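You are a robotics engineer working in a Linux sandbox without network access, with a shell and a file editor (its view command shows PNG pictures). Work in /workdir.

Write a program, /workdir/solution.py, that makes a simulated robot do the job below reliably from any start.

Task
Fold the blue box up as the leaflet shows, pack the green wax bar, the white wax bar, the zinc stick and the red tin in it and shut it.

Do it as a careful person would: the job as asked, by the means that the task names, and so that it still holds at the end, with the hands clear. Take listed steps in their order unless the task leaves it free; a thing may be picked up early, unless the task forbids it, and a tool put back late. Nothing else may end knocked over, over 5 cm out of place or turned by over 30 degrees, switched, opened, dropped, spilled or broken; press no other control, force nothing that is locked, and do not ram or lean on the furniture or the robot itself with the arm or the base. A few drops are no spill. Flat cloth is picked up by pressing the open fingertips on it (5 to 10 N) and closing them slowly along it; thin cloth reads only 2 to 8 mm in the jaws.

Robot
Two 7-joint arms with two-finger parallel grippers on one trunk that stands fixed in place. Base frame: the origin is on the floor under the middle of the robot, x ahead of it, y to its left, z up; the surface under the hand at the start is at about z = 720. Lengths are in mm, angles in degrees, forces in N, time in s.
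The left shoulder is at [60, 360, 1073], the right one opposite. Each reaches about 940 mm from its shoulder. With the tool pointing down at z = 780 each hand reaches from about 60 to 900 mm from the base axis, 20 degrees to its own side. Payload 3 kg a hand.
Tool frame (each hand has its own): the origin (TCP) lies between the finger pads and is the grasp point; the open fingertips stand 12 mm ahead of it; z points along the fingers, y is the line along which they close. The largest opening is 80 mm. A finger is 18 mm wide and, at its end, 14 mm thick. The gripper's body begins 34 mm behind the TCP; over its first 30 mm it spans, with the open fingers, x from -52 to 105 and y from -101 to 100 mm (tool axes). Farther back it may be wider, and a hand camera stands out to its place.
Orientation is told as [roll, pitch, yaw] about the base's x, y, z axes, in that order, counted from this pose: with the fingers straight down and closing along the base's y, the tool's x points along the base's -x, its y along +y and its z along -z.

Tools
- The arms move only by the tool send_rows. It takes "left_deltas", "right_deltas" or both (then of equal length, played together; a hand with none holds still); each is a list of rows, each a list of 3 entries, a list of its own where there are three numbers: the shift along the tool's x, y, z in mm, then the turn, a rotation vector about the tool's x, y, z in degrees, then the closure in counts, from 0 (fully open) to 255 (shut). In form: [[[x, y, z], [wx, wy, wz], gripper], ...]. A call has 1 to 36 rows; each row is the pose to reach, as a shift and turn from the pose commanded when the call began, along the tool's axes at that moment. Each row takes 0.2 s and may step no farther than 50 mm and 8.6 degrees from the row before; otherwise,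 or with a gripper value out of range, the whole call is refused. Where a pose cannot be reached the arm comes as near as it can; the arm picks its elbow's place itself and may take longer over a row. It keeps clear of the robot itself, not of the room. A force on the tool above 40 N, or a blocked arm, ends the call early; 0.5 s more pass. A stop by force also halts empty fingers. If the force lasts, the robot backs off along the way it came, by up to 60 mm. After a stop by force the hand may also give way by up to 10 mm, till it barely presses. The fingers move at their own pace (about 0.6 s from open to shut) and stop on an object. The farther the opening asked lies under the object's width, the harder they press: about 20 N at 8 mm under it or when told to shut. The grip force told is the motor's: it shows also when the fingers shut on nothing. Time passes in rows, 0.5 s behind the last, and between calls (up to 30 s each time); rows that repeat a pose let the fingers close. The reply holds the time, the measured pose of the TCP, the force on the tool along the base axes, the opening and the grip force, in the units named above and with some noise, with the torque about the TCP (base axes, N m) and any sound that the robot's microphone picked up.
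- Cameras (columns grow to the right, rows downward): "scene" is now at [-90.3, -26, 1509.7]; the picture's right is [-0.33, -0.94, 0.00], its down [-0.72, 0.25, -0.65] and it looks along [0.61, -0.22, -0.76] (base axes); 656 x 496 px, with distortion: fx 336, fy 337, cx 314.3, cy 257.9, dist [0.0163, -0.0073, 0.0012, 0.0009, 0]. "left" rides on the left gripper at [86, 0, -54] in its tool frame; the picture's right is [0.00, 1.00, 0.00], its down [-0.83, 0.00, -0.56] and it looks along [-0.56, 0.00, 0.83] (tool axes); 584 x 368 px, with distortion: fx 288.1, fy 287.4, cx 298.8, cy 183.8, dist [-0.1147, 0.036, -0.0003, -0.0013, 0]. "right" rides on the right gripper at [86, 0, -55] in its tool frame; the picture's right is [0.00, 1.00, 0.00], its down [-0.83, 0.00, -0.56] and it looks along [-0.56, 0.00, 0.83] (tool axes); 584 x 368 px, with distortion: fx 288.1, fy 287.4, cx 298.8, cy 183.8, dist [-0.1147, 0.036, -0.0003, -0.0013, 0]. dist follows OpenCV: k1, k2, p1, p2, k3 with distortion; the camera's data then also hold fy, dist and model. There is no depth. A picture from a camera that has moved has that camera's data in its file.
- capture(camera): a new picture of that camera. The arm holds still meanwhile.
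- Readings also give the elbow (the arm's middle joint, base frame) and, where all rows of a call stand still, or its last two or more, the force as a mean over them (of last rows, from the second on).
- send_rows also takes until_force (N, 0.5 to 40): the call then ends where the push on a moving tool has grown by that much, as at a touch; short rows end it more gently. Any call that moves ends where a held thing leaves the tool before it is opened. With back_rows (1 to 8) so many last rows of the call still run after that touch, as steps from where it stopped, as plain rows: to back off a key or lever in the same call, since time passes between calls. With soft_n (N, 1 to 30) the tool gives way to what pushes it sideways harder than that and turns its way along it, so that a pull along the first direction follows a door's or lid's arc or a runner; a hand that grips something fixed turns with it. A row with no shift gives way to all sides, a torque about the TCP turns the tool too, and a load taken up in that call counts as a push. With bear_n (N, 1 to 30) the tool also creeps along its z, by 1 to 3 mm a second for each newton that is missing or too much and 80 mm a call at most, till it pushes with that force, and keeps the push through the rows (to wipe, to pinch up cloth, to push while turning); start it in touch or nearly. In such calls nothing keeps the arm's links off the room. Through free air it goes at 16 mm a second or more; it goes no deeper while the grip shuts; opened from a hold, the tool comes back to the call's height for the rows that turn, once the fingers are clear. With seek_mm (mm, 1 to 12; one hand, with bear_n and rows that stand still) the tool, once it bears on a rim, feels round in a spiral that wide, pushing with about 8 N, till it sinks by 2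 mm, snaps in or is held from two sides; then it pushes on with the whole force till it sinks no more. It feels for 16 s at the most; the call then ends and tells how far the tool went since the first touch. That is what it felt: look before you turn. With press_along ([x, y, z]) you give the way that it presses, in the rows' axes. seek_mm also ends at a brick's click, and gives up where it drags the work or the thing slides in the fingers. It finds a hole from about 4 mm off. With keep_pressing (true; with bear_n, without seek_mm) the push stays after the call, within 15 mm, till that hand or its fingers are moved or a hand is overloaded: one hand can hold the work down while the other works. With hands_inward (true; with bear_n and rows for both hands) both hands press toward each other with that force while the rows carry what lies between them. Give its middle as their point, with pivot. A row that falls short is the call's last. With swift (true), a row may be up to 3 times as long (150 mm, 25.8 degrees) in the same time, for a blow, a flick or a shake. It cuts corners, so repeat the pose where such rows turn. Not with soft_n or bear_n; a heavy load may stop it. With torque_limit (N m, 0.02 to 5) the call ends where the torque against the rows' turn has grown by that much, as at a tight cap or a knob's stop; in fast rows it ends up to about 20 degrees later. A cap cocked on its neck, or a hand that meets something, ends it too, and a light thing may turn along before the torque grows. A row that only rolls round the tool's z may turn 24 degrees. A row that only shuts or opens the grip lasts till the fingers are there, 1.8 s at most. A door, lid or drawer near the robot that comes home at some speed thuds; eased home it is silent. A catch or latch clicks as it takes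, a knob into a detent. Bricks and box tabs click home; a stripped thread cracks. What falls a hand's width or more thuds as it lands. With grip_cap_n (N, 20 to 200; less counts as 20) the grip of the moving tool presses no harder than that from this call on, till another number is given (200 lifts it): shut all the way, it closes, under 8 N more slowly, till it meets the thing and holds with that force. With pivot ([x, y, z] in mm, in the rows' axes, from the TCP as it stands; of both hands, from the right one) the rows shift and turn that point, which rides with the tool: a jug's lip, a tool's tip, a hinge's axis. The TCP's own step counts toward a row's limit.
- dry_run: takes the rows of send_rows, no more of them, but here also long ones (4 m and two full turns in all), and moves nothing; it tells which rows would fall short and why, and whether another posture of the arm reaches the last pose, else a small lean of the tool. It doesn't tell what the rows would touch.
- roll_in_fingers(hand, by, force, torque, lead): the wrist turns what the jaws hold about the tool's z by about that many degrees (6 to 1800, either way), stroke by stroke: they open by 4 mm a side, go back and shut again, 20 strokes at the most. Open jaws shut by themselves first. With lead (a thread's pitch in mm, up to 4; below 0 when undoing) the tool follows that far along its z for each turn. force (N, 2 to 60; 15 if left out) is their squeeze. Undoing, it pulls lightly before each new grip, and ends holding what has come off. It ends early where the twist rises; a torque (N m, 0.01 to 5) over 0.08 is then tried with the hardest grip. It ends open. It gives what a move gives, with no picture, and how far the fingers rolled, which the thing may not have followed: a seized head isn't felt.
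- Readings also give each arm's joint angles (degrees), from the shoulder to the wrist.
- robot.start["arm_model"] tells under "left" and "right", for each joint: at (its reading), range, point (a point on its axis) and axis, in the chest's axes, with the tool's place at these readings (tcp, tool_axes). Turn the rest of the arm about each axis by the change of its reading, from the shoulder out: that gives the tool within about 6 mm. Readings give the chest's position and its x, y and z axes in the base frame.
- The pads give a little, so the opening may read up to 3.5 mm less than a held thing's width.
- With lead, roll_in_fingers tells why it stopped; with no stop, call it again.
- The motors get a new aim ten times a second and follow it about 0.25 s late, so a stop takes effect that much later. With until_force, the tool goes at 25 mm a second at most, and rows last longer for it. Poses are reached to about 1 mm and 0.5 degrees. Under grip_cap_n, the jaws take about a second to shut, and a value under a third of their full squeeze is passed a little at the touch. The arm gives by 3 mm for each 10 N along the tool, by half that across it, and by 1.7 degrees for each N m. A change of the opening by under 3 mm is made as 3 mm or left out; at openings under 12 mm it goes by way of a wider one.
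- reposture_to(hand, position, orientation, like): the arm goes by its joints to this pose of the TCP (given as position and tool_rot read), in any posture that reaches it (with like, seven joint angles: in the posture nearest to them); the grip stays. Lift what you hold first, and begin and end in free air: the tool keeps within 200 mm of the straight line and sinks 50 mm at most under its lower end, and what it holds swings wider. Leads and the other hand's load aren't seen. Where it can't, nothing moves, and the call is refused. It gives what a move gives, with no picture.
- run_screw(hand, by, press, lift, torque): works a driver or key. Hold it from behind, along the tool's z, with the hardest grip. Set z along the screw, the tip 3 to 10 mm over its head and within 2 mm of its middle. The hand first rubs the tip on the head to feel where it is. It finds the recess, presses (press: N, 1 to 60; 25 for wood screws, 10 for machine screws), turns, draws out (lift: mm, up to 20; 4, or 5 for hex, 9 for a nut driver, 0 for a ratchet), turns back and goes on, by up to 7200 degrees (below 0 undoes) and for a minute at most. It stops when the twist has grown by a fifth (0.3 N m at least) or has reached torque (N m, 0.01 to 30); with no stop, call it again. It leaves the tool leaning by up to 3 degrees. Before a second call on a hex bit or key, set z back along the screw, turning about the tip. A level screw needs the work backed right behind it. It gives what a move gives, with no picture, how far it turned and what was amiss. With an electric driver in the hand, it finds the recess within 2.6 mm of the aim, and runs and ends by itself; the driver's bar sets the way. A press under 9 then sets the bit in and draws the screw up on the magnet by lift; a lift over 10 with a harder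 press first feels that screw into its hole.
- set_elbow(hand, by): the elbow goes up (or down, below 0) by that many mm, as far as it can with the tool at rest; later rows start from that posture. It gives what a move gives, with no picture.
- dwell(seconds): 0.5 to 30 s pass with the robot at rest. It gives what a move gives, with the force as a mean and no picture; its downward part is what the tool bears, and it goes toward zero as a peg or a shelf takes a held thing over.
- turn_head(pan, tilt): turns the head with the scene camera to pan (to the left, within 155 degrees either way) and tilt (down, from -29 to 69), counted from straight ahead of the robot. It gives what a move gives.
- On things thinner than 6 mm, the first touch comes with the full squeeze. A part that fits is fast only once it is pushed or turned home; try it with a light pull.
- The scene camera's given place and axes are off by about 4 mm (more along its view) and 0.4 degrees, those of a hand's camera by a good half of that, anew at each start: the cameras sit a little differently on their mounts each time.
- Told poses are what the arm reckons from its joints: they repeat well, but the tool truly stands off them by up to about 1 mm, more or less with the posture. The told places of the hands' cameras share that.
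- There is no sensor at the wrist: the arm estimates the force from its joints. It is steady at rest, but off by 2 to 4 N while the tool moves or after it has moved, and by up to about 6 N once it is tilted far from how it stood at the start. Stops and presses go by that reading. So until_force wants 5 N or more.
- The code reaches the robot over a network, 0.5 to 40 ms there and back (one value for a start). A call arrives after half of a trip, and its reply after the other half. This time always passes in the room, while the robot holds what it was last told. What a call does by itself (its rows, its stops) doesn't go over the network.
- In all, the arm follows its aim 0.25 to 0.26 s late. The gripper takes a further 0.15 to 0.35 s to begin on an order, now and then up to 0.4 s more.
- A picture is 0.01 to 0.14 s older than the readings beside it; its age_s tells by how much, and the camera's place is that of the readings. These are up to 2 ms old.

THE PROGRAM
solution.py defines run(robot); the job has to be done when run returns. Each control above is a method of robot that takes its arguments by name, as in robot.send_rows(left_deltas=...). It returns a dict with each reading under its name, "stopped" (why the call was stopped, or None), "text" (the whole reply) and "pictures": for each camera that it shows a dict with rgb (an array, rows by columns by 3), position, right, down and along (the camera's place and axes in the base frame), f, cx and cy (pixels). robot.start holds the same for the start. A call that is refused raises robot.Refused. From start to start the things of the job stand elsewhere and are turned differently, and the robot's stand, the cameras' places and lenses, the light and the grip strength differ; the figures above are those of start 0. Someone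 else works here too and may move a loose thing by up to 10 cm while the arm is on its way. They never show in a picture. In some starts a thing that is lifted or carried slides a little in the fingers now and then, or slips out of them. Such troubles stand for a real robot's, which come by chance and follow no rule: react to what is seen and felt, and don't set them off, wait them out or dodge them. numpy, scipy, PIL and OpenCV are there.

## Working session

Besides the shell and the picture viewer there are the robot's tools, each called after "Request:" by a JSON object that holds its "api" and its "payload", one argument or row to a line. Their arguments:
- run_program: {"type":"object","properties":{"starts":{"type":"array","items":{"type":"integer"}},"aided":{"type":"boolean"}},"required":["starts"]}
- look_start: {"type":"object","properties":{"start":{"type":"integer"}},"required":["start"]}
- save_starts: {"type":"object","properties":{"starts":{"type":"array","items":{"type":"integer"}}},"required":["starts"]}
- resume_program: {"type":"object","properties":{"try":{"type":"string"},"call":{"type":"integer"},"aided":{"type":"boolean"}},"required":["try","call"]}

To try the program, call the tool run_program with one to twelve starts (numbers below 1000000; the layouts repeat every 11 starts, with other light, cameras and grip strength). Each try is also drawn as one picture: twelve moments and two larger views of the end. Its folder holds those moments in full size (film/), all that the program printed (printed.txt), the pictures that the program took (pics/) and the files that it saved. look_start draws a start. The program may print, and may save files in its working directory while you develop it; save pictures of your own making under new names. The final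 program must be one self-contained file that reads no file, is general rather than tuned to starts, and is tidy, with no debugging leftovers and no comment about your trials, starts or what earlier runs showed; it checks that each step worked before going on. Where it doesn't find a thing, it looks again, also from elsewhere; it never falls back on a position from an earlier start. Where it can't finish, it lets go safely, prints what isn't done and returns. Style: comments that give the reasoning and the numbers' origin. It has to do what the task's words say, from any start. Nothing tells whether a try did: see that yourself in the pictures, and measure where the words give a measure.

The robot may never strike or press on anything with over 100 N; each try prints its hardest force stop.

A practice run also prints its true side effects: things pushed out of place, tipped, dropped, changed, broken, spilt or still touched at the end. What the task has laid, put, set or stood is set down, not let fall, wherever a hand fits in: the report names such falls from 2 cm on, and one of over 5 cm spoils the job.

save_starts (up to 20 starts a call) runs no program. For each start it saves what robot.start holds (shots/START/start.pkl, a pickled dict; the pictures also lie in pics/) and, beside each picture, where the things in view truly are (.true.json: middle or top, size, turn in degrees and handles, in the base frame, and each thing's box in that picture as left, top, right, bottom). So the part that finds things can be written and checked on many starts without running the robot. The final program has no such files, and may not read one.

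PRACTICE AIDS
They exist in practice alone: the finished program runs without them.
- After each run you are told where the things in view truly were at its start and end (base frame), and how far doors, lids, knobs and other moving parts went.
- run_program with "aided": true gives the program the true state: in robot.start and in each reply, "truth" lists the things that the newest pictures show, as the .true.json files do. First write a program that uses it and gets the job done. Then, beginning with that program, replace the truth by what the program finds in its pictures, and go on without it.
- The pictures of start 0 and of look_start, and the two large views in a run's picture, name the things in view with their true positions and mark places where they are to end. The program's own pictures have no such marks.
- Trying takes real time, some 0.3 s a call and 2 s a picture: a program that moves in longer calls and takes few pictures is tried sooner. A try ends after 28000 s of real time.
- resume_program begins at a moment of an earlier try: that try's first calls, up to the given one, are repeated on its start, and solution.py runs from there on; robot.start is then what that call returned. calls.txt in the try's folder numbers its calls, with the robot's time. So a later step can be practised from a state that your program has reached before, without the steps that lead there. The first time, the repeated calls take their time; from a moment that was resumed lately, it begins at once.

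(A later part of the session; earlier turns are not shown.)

Request:
{"api": "run_program", "payload": {
  "starts": [0],
  "aided": true
}}

```text
start 0: the program ran to its end; ended at 12 s after 12 calls; force stops 0; side effects: none; picture: runs/002_start0/film.png
truly, at the start (base frame, mm): blue box middle [682.0, -387.0, 721.0], turned 61.0 degrees; green wax bar middle [535.0, -80.0, 732.0], turned 129.0 degrees; blue box inside top [680.0, -386.0, 723.0], turned 61.0 degrees; white wax bar middle [445.0, -22.0, 732.0], turned 76.0 degrees; zinc stick middle [496.0, -570.0, 733.0], turned -40.0 degrees; red tin middle [574.0, -564.0, 731.0], turned 84.0 degrees; blue box left lid wing middle [480.0, -393.0, 721.0], turned to 0.0 degrees (shut 90.0, open 0.0); blue box left back ear middle [551.0, -443.0, 721.0], turned to 0.0 degrees (shut 90.0, open 0.0); leaflet middle [893.0, -3.0, 853.0], turned -72.0 degrees; blue box left side middle [629.0, -485.0, 721.0], turned to 0.0 degrees (shut 90.0, open 0.0); blue box lid middle [531.0, -305.0, 721.0], turned to 0.0 degrees (shut 90.0, open 0.0); blue box right lid wing middle [577.0, -215.0, 721.0], turned to 0.0 degrees (shut 90.0, open 0.0); blue box lid flap middle [461.0, -267.0, 721.0], turned to 0.0 degrees (shut 90.0, open 0.0); blue box back wall middle [604.0, -345.0, 721.0], turned to -0.0 degrees (shut 90.0, open 0.0); blue box right back ear middle [658.0, -248.0, 721.0], turned to 0.0 degrees (shut 90.0, open 0.0); blue box left front ear middle [708.0, -528.0, 721.0], turned to 0.0 degrees (shut 90.0, open 0.0)
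truly, at the end (base frame, mm): blue box middle [682.0, -387.0, 721.0], turned 61.0 degrees; green wax bar middle [535.0, -80.0, 732.0], turned 129.0 degrees; blue box inside top [680.0, -386.0, 723.0], turned 61.0 degrees; white wax bar middle [445.0, -22.0, 732.0], turned 76.0 degrees; zinc stick middle [496.0, -570.0, 733.0], turned -40.0 degrees; red tin middle [574.0, -564.0, 731.0], turned 84.0 degrees; blue box front wall middle [760.0, -430.0, 721.0], turned to -0.0 degrees (shut 90.0, open 0.0); blue box back wall middle [604.0, -345.0, 721.0], turned to -0.0 degrees (shut 90.0, open 0.0); blue box left side middle [629.0, -485.0, 721.0], turned to 0.0 degrees (shut 90.0, open 0.0); blue box wall top middle [780.0, -441.0, 721.0], turned to -0.0 degrees (shut 90.0, open 0.0); blue box right side middle [735.0, -290.0, 721.0], turned to 0.0 degrees (shut 90.0, open 0.0); blue box inner wall middle [800.0, -451.0, 721.0], turned to 0.0 degrees (shut 90.0, open 0.0); blue box left front ear middle [708.0, -528.0, 721.0], turned to 0.0 degrees (shut 90.0, open 0.0); blue box left back ear middle [551.0, -443.0, 721.0], turned to 0.0 degrees (shut 90.0, open 0.0); blue box right front ear middle [814.0, -333.0, 721.0], turned to 0.0 degrees (shut 90.0, open 0.0); blue box right back ear middle [658.0, -248.0, 721.0], turned to 0.0 degrees (shut 90.0, open 0.0)
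truly, parts that move: blue box left lid wing turns from 90 (shut) to 0 (open) degrees: 0 at the start, 0 to 0 on the way, 0 at the end; blue box left back ear turns from 90 (shut) to 0 (open) degrees: 0 at the start, 0 to 0 on the way, 0 at the end; blue box left side turns from 90 (shut) to 0 (open) degrees: 0 at the start, 0 to 0 on the way, 0 at the end; blue box lid turns from 90 (shut) to 0 (open) degrees: 0 at the start, 0 to 0 on the way, 0 at the end; blue box right lid wing turns from 90 (shut) to 0 (open) degrees: 0 at the start, 0 to 0 on the way, 0 at the end; blue box lid flap turns from 90 (shut) to 0 (open) degrees: 0 at the start, 0 to 0 on the way, 0 at the end; blue box back wall turns from 90 (shut) to 0 (open) degrees: -0 at the start, -0 to -0 on the way, -0 at the end; blue box right back ear turns from 90 (shut) to 0 (open) degrees: 0 at the start, 0 to 0 on the way, 0 at the end
"size": [156.0, 101.0], "yaw": 61.0}, {"name": "white wax bar", "centre": [445.0, -22.0, 732.0], "size": [75.0, 48.0, 24.0], "yaw": 76.0, "tilt": 0, "foot_top_z": [720.0, 744.0]}, {"name": "zinc stick", "centre": [496.0, -570.0, 733.0], "size": [70.0, 27.0, 26.0], "yaw": -40.0, "tilt": 0, "foot_top_z": [720.0, 746.0]}, {"name": "red tin", "centre": [574.0, -564.0, 731.0], "size": [48.0, 48.0, 22.0], "yaw": 84.0, "tilt": 0, "foot_top_z": [720.0, 742.0]}, {"name": "blue box front wall", "centre": [760.0, -430.0, 721.0], "moves": "turns", "axis": [-0.48, -0.88, 0.0], "pivot": [742.0, -420.0, 721.0], "now": -0.0, "shut_open": [90.0, 0.0]}, {"name": "blue box back wall", "centre": [604.0, -345.0, 721.0], "moves": "turns", "axis": [0.48, 0.88, 0.0], "pivot": [621.0, -354.0, 721.0], "now": -0.0, "shut_open": [90.0, 0.0]}, {"name": "blue box left side", "centre": [629.0, -485.0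, 721.0], "moves": "turns", "axis": [-0.88, 0.48, 0.0], "pivot": [638.0, -468.0, 721.0], "now": 0.0, "shut_open": [90.0, 0.0]}, {"name": "blue box wall top", "centre": [780.0, -441.0, 721.0], "moves": "turns", "axis": [-0.48, -0.88, 0.0], "pivot": [777.0, -439.0, 721.0], "now": -0.0, "shut_open": [90.0, 0.0]}, {"name": "blue box right side", "centre": [735.0, -290.0, 721.0], "moves": "turns", "axis": [0.88, -0.48, 0.0], "pivot": [726.0, -307.0, 721.0], "now": 0.0, "shut_open": [90.0, 0.0]}, {"name": "blue box inner wall", "centre": [800.0, -451.0, 721.0], "handles": [[809.0, -457.0, 721.0]], "moves": "turns", "axis": [-0.48, -0.88, 0.0], "pivot": [783.0, -442.0, 721.0], "now": 0.0, "shut_open": [90.0, 0.0]}, {"name": "blue box left front ear", "centre": [708.0, -528.0, 721.0], "handles": [[728.0, -529.0, 721.0]], "moves": "turns", "axis": [-0.48, -0.88, 0.0], "pivot": [686.0, -517.0, 721.0], "now": 0.0, "shut_open": [90.0, 0.0]}, {"name": "blue box left back ear", "centre": [551.0, -443.0, 721.0], "handles": [[541.0, -428.0, 721.0]], "moves": "turns", "axis": [0.48, 0.88, 0.0], "pivot": [571.0, -454.0, 721.0], "now": 0.0, "shut_open": [90.0, 0.0]}, {"name": "blue box right front ear", "centre": [814.0, -333.0, 721.0], "handles": [[828.0, -345.0, 721.0]], "moves": "turns", "axis": [-0.48, -0.88, 0.0], "pivot": [793.0, -321.0, 721.0], "now": 0.0, "shut_open": [90.0, 0.0]}, {"name": "blue box right back ear", "centre": [658.0, -248.0, 721.0], "handles": [[641.0, -244.0, 721.0]], "moves": "turns", "axis": [0.48, 0.88, 0.0], "pivot": [678.0, -258.0, 721.0], "now": 0.0, "shut_open": [90.0, 0.0]}]
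```

```bash
cd /workdir/runs/002_start0; ls -R . | head -80; cat calls.txt; head -c 3000 printed.txt
```

```text
.:
calls.txt
film
film.png
pics
printed.txt
solution.py

./film:
00_0s.png
01_0s.png
02_7s.png
03_7s.png
04_7s.png
05_7s.png
06_7s.png
07_12s.png
08_12s.png
09_12s.png
10_12s.png
11_12s.png

./pics:
000_left.json
000_left.png
000_right.json
000_right.png
000_scene.json
000_scene.png
002_left.json
002_left.png
004_left.json
004_left.png
006_left.json
006_left.png
009_scene.json
009_scene.png
011_right.json
011_right.png
014_right.json
014_right.png
1 1.4 s send_rows
2 1.4 s capture
3 2.4 s send_rows
4 2.4 s capture
5 3.8 s send_rows
6 3.8 s capture
7 7.1 s send_rows
8 7.2 s capture
9 9.9 s send_rows
10 9.9 s capture
11 12.2 s send_rows
12 12.3 s capture
left [650  60 960] -> [649.7, 59.0, 960.3] [-0.3, -19.9, 18.3] None []
time: 1.4
left_position: [649.7, 59.0, 960.3]
left_tool_rot: [-0.3, -19.9, 18.3]
left_contact_force: [0.6, -0.7, 0.3]
left_torque: [0.09, 0.31, 0.22]
left_gripper_width: 80.0
left_gripper_force: 0.1
left_joint angles: [33.4, 21.2, -4.8, 111.1, -21.8, 35.9, 63.8]
left_elbow: [223.0, 260.9, 1337.8]
right_position: [399.7, -540.0, 1010.0]
right_tool_rot: [0.0, -0.1, 0.1]
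right_contact_force: [0.6, -1.2, -0.6]
right_torque: [0.12, 0.09, -0.01]
right_gripper_width: 80.0
right_gripper_force: 0.0
right_joint angles: [-29.9, -24.1, 2.0, 153.2, 1.1, 50.8, -28.8]
right_elbow: [14.9, -331.0, 1394.9]
left joints allow a turn about the tool's z of: [290.0, -100.0]
chest position: [-0.1, -0.1, 1073.1]
chest axes: [[1.0, 0.0001, 0.0001], [-0.0001, 1.0, 0.0], [-0.0001, 0.0, 1.0]]
head pan, tilt: [-19.4, 49.6]
left [700 100 930] -> [700.4, 99.6, 930.1] [-0.1, -19.7, 18.1] None []
left [730 -40 930] -> [730.2, -40.3, 930.1] [0.0, -19.8, 18.2] None []
left [ 400  300 1100] -> [400.3, 300.1, 1099.7] [-0.1, -0.3, -0.1] None []
right [ 560 -350 1000] -> [559.6, -351.2, 999.9] [0.1, 33.9, -28.8] None []
right [ 680 -400  870] -> [679.9, -400.3, 871.0] [0.0, 33.9, -28.8] None []
taken
[{"name": "blue box", "centre": [682.0, -387.0, 721.0], "size": [183.0, 138.0, 3.0], "yaw": 61.0, "tilt": 0, "foot_top_z": [720.0, 723.0]}, {"name": "green wax bar", "centre": [535.0, -80.0, 732.0], "size": [75.0, 48.0, 24.0], "yaw": 129.0, "tilt": 0, "foot_top_z": [720.0, 744.0]}, {"name": "blue box inside", "top": [680.0, -386.0, 723.0], "size": [156.0, 101.0], "yaw": 61.0}, {"name": "white wax bar", "centre": [445.0, -22.0, 732.0], "size": [75.0, 48.0, 24.0], "yaw": 76.0, "tilt": 0, "foot_top_z": [720.0, 744.0]}, {"name": "zinc stick", "centre": [496.0, -570.0, 733.0], "size": [70.0, 27.0, 26.0], "yaw": -40.0, "tilt": 0, "foot_top_z": [720.0, 746.0]}, {"name": "red tin", "centre": [574.0, -564.0, 731.0], "size": [48.0, 48.0, 22.0], "yaw": 84.0, "tilt": 0, "foot_top_z": [720.0, 742.0]}, {"name": "blue box front wall", "centre": [760.0, -430.0, 721.0], "moves": "turns", "axis": [-0.48, -0.88, 0.0], "pivot": [742.0, -420.0, 721.0], "now": -0.0, "shut_open": [90.0, 0.0]}, {"name":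 "blue box back wall", "centre": [604.0, -345.0, 721.0], "moves": "turns", "axis": [0.48, 0.88, 0.0], "pivot": [621.0, -354.0, 721.0], "now": -0.0, "shut_open": [90.0, 0.0]}, {"name": "blue box left side", "centre": [629.0, -485.0, 721.0], "moves": "turns", "axis": [-0.88, 0.48, 0.0], "pivot": [638.0, -468.0, 721.0], "now": 0.0, "shut_open": [90.0, 0.0]}, {"name": "blue box wall top", "centre": [780.0, -441.0, 721.0], "moves": "turns", "axis": [-0.48, -0.88, 0.0], "pivot": [777.0, -439.0, 721.0], "now": -0.0, "shut_open": [90.0, 0.0]}, {"name": "blue box right side", "centre": [735.0, -290.0, 721.0], "moves": "turns", "axis": [0.88, -0.48, 0.0], "pivot": [726.0, -307.0, 721.0], "now": 0.0, "shut_open": [90.0, 0.0]}, {"name": "blue box inner wall
```

View /workdir/runs/002_start0/film.png

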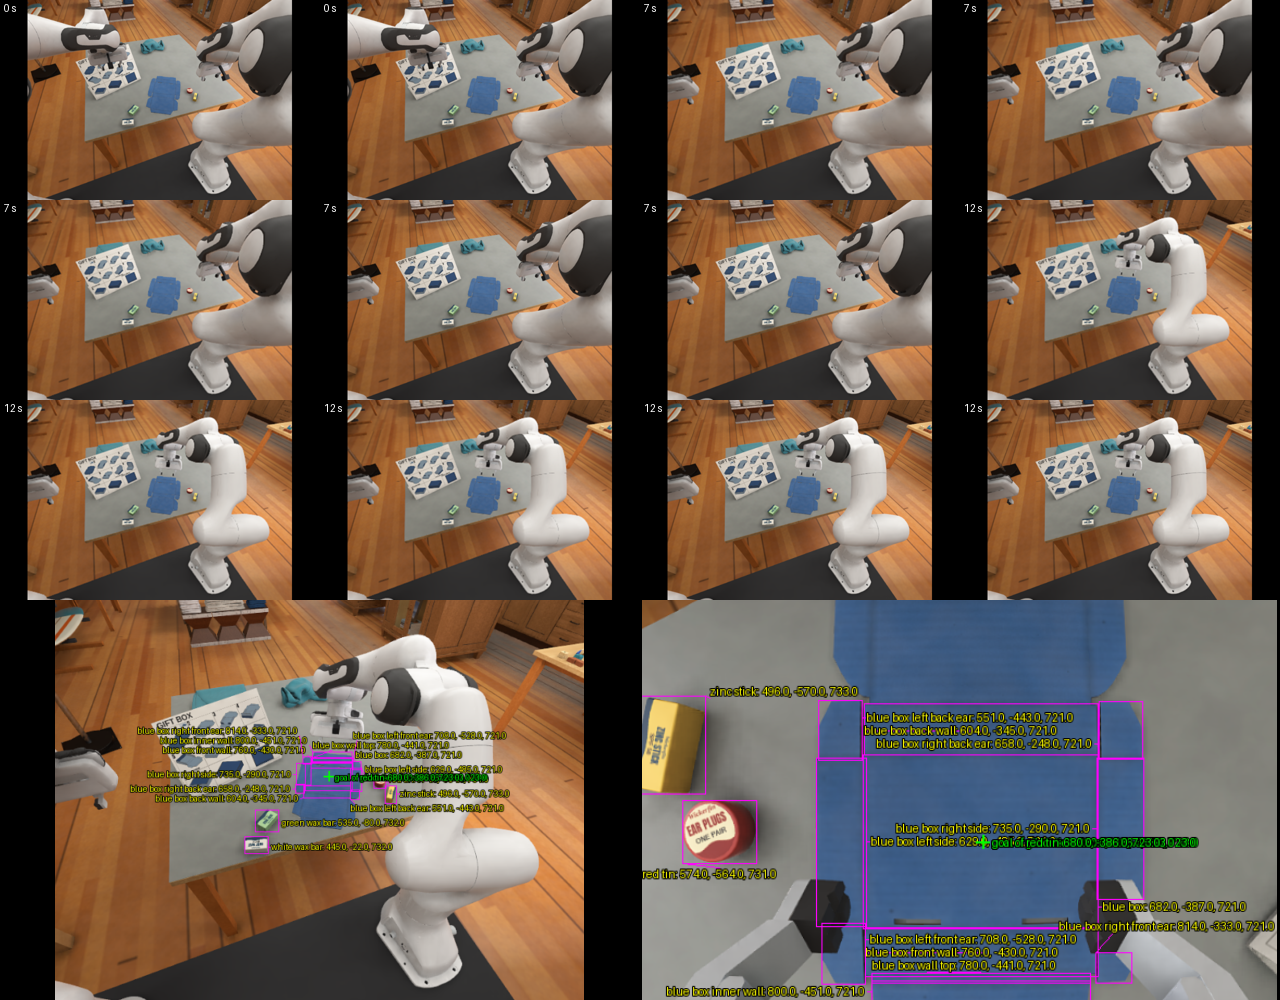

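```bash
cd /workdir/runs/002_start0/pics; python3 -c "
from PIL import Image
for n in ['002_left','004_left','006_left','011_right','014_right']:
    im=Image.open(n+'.png').rotate(180); im.resize((im.width*3,im.height*3),Image.LANCZOS).save('/tmp/'+n+'.png')
"
```

```text
(no output)
```

View /tmp/002_left.png

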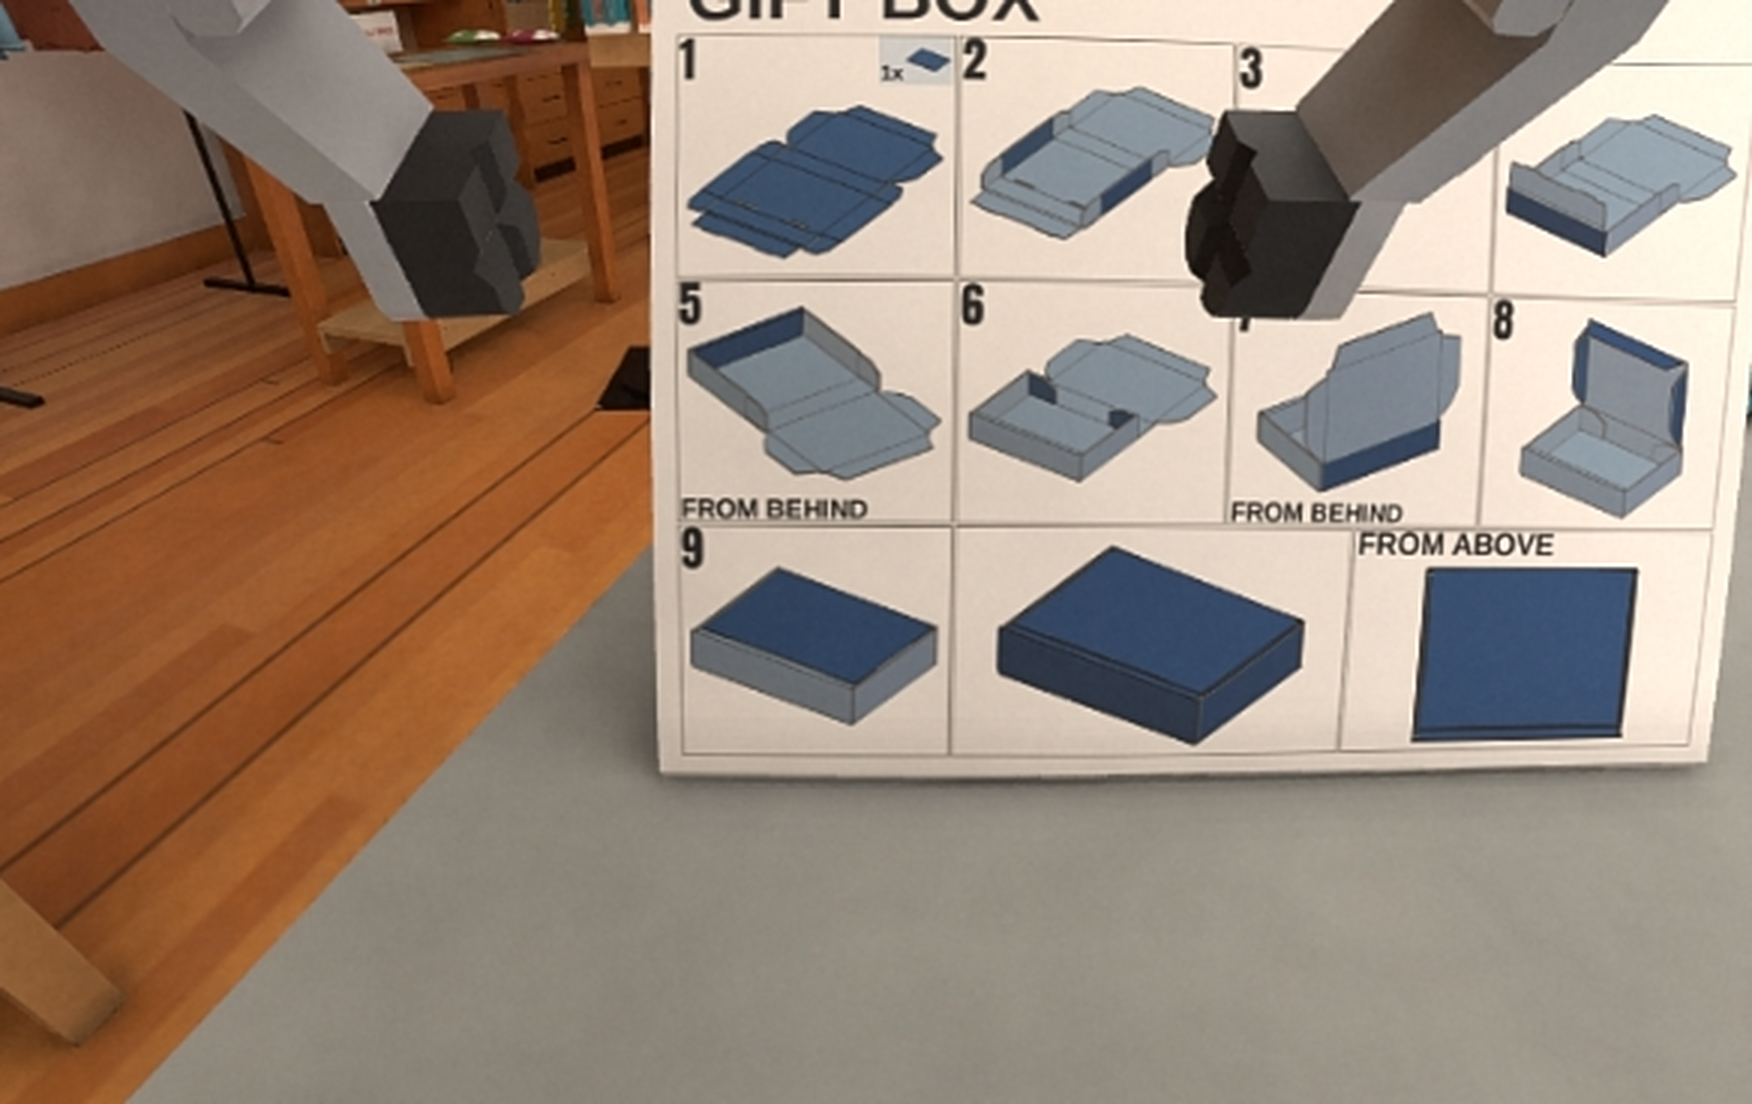

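View /tmp/014_right.png

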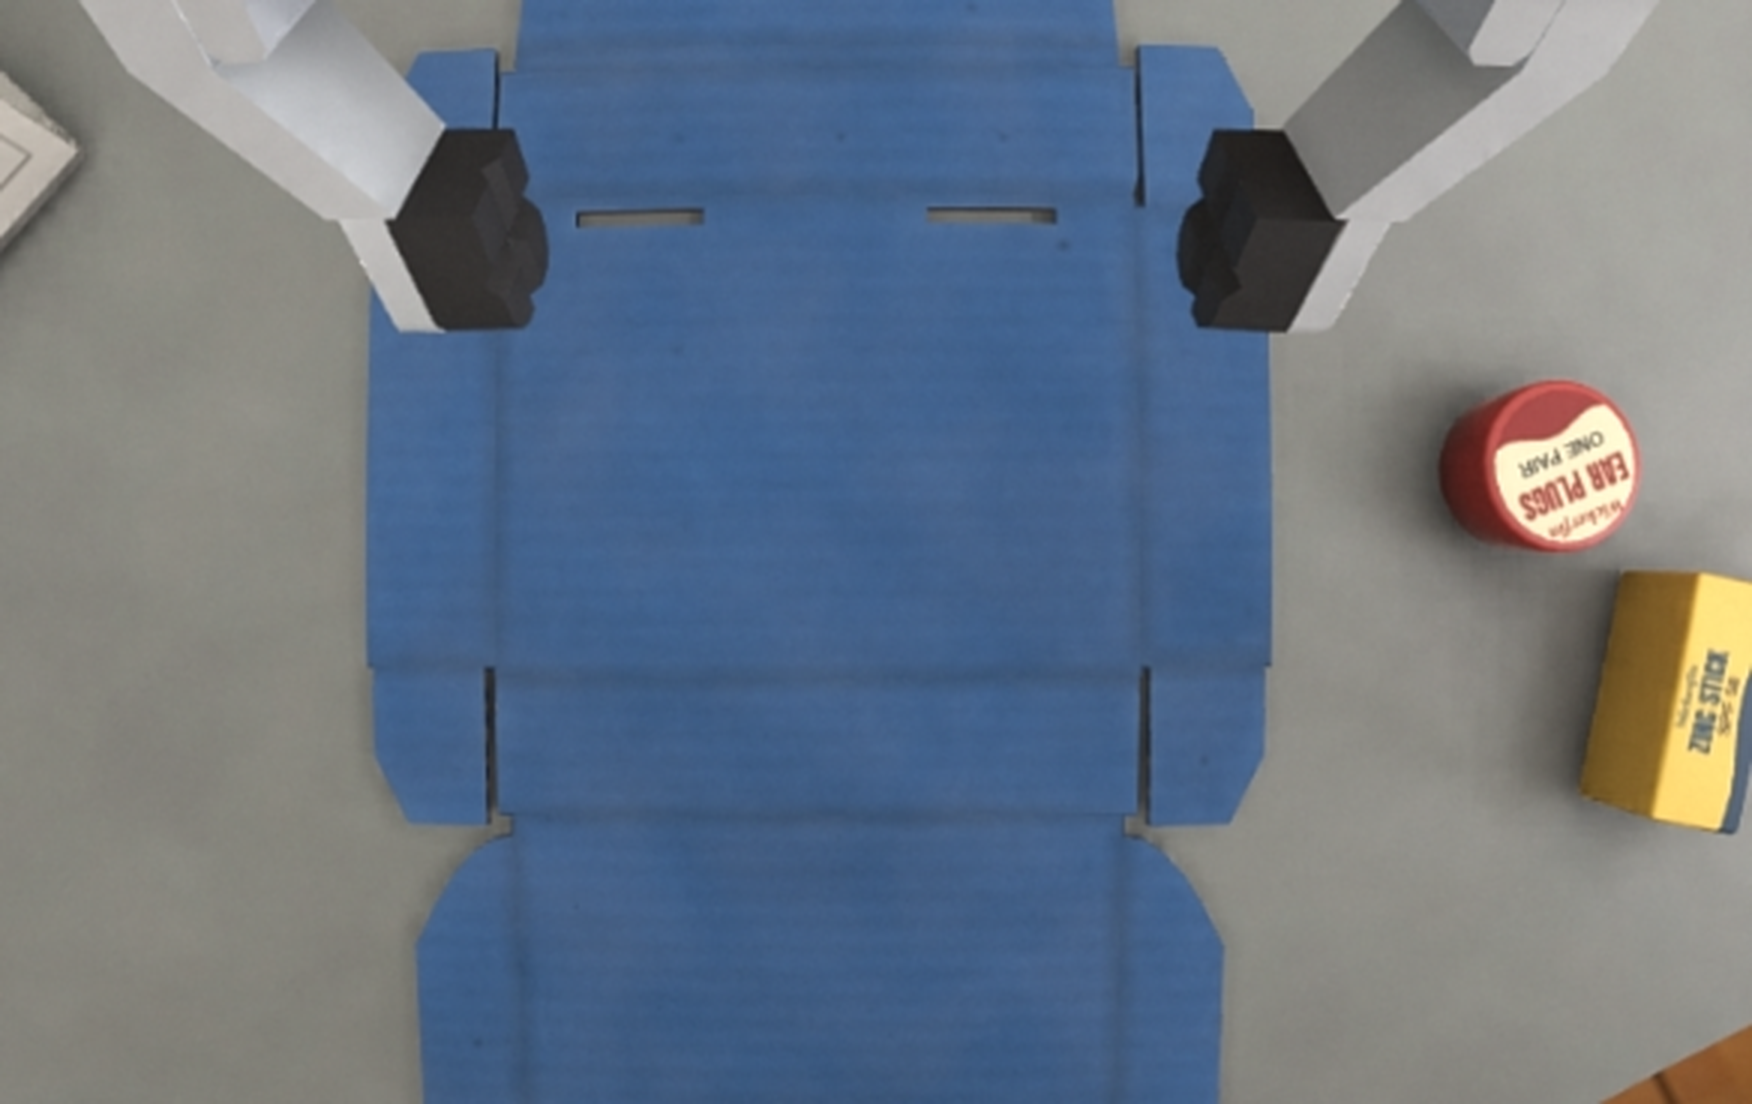

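View /tmp/006_left.png

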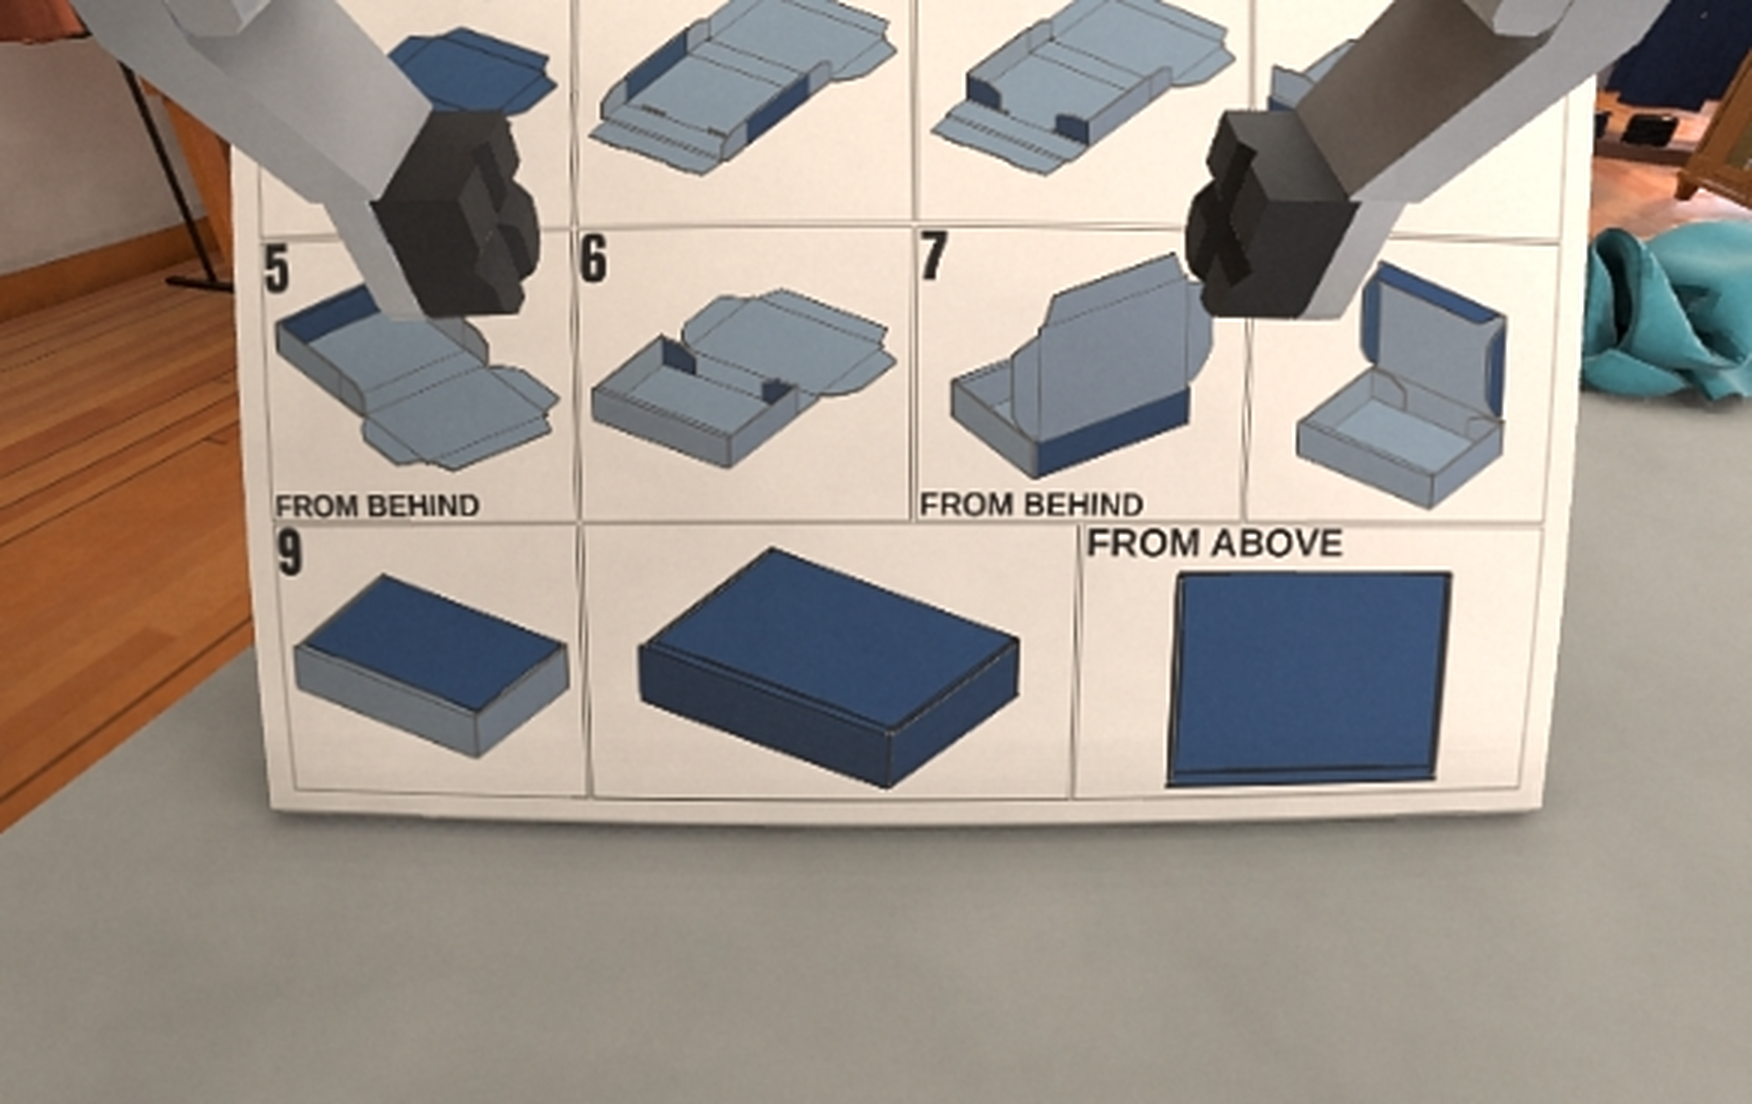

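```bash
cd /workdir; cat > dev/cam.py <<'EOF'
import numpy as np, cv2, json
def load(path):
    c=json.load(open(path+'.json')); c['rgb']=cv2.cvtColor(cv2.imread(path+'.png'),cv2.COLOR_BGR2RGB); return c
def project(c,P):
    P=np.asarray(P,float); d=P-np.asarray(c['position'])
    z=d@np.asarray(c['along']); x=d@np.asarray(c['right'])/z; y=d@np.asarray(c['down'])/z
    k1,k2,p1,p2,k3=c['dist']; r2=x*x+y*y; k=1+k1*r2+k2*r2**2+k3*r2**3
    xd=x*k+2*p1*x*y+p2*(r2+2*x*x); yd=y*k+p1*(r2+2*y*y)+2*p2*x*y
    return np.stack([c['f']*xd+c['cx'],c['fy']*yd+c['cy']],-1)
def ortho(c,o,ex,ey,xr,yr,res):
    xs=np.arange(xr[0],xr[1],res); ys=np.arange(yr[1],yr[0],-res)
    X,Y=np.meshgrid(xs,ys)
    P=np.asarray(o)+X[...,None]*np.asarray(ex)+Y[...,None]*np.asarray(ey)
    uv=project(c,P).astype(np.float32)
    return cv2.remap(c['rgb'],uv[...,0],uv[...,1],cv2.INTER_CUBIC)
EOF
python3 -c "
import sys; sys.path.insert(0,'dev')
from cam import *
a=np.radians(61.3); ex=np.array([np.cos(a),np.sin(a),0]); ey=np.array([-np.sin(a),np.cos(a),0])
o=np.array([682,-387,722.5])
ims=[]
for n in ['011_right','014_right']:
    c=load('runs/002_start0/pics/'+n)
    im=ortho(c,o,ex,ey,(-150,150),(-180,290),0.4)
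    for x in range(-150,150,10): cv2.line(im,(int((x+150)/.4),0),(int((x+150)/.4),12 if x%50 else 30),(255,0,0),1)
    for y in range(-180,290,10): cv2.line(im,(0,int((290-y)/.4)),(12 if y%50 else 30,int((290-y)/.4)),(255,0,0),1)
    ims.append(im)
cv2.imwrite('/tmp/a.png',np.hstack(ims)[...,::-1])
"
```

```text
(no output)
```

View /tmp/a.png

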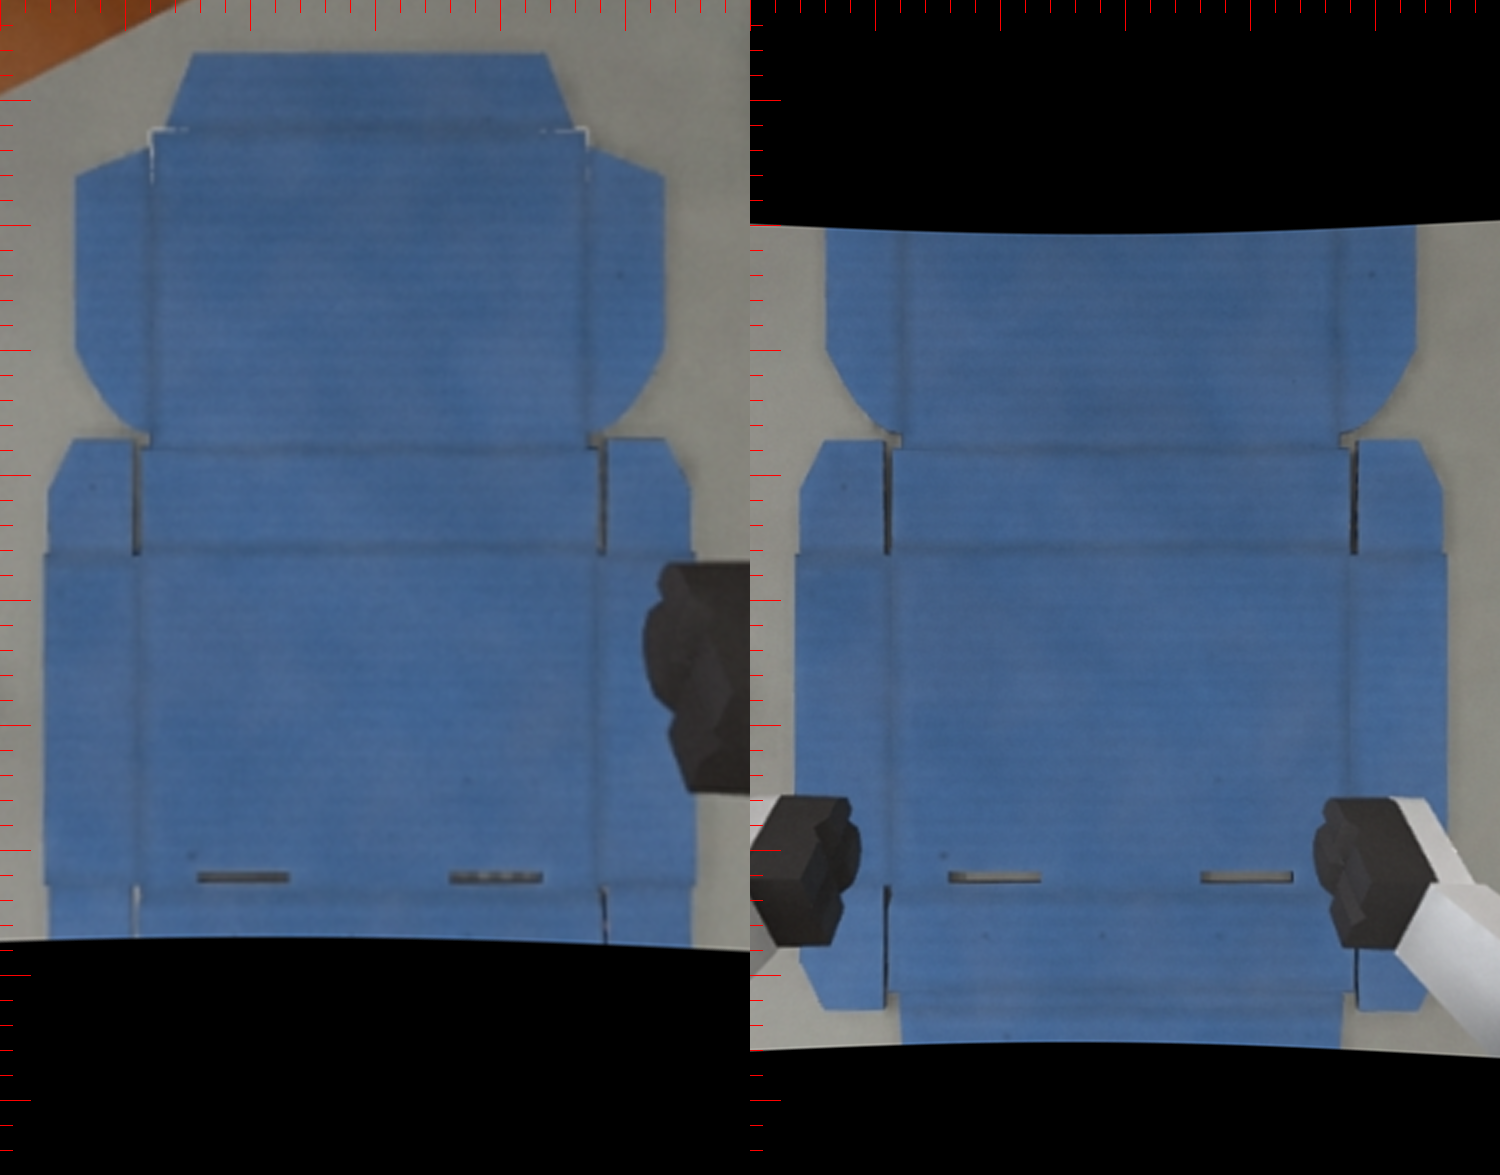

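```bash
cd /workdir; python3 -c "
import sys; sys.path.insert(0,'dev')
from cam import *
ims=[]
for s in range(11):
    c=load(f'shots/{s}/pics/000_scene')
    # image up = +x, image right = -y
    im=ortho(c,[0,0,720],[0,-1,0],[1,0,0],(-500,1000),(200,1400),3)
    f=lambda x,y:(int((-y+500)/3),int((1400-x)/3))
    for x in range(200,1400,200): cv2.line(im,f(x,500),f(x,-1000),(0,0,0),1); cv2.putText(im,str(x),f(x,500),0,.4,(255,0,0))
    for y in range(-1000,500,200): cv2.line(im,f(200,y),f(1400,y),(0,0,0),1); cv2.putText(im,str(y),f(210,y),0,.4,(255,0,0))
    cv2.putText(im,str(s),(10,30),0,1,(255,0,0),2)
    ims.append(im)
ims.append(ims[0]*0)
cv2.imwrite('/tmp/a.png',np.vstack([np.hstack(ims[i*4:i*4+4]) for i in range(3)])[...,::-1])
"
```

```text
(no output)
```

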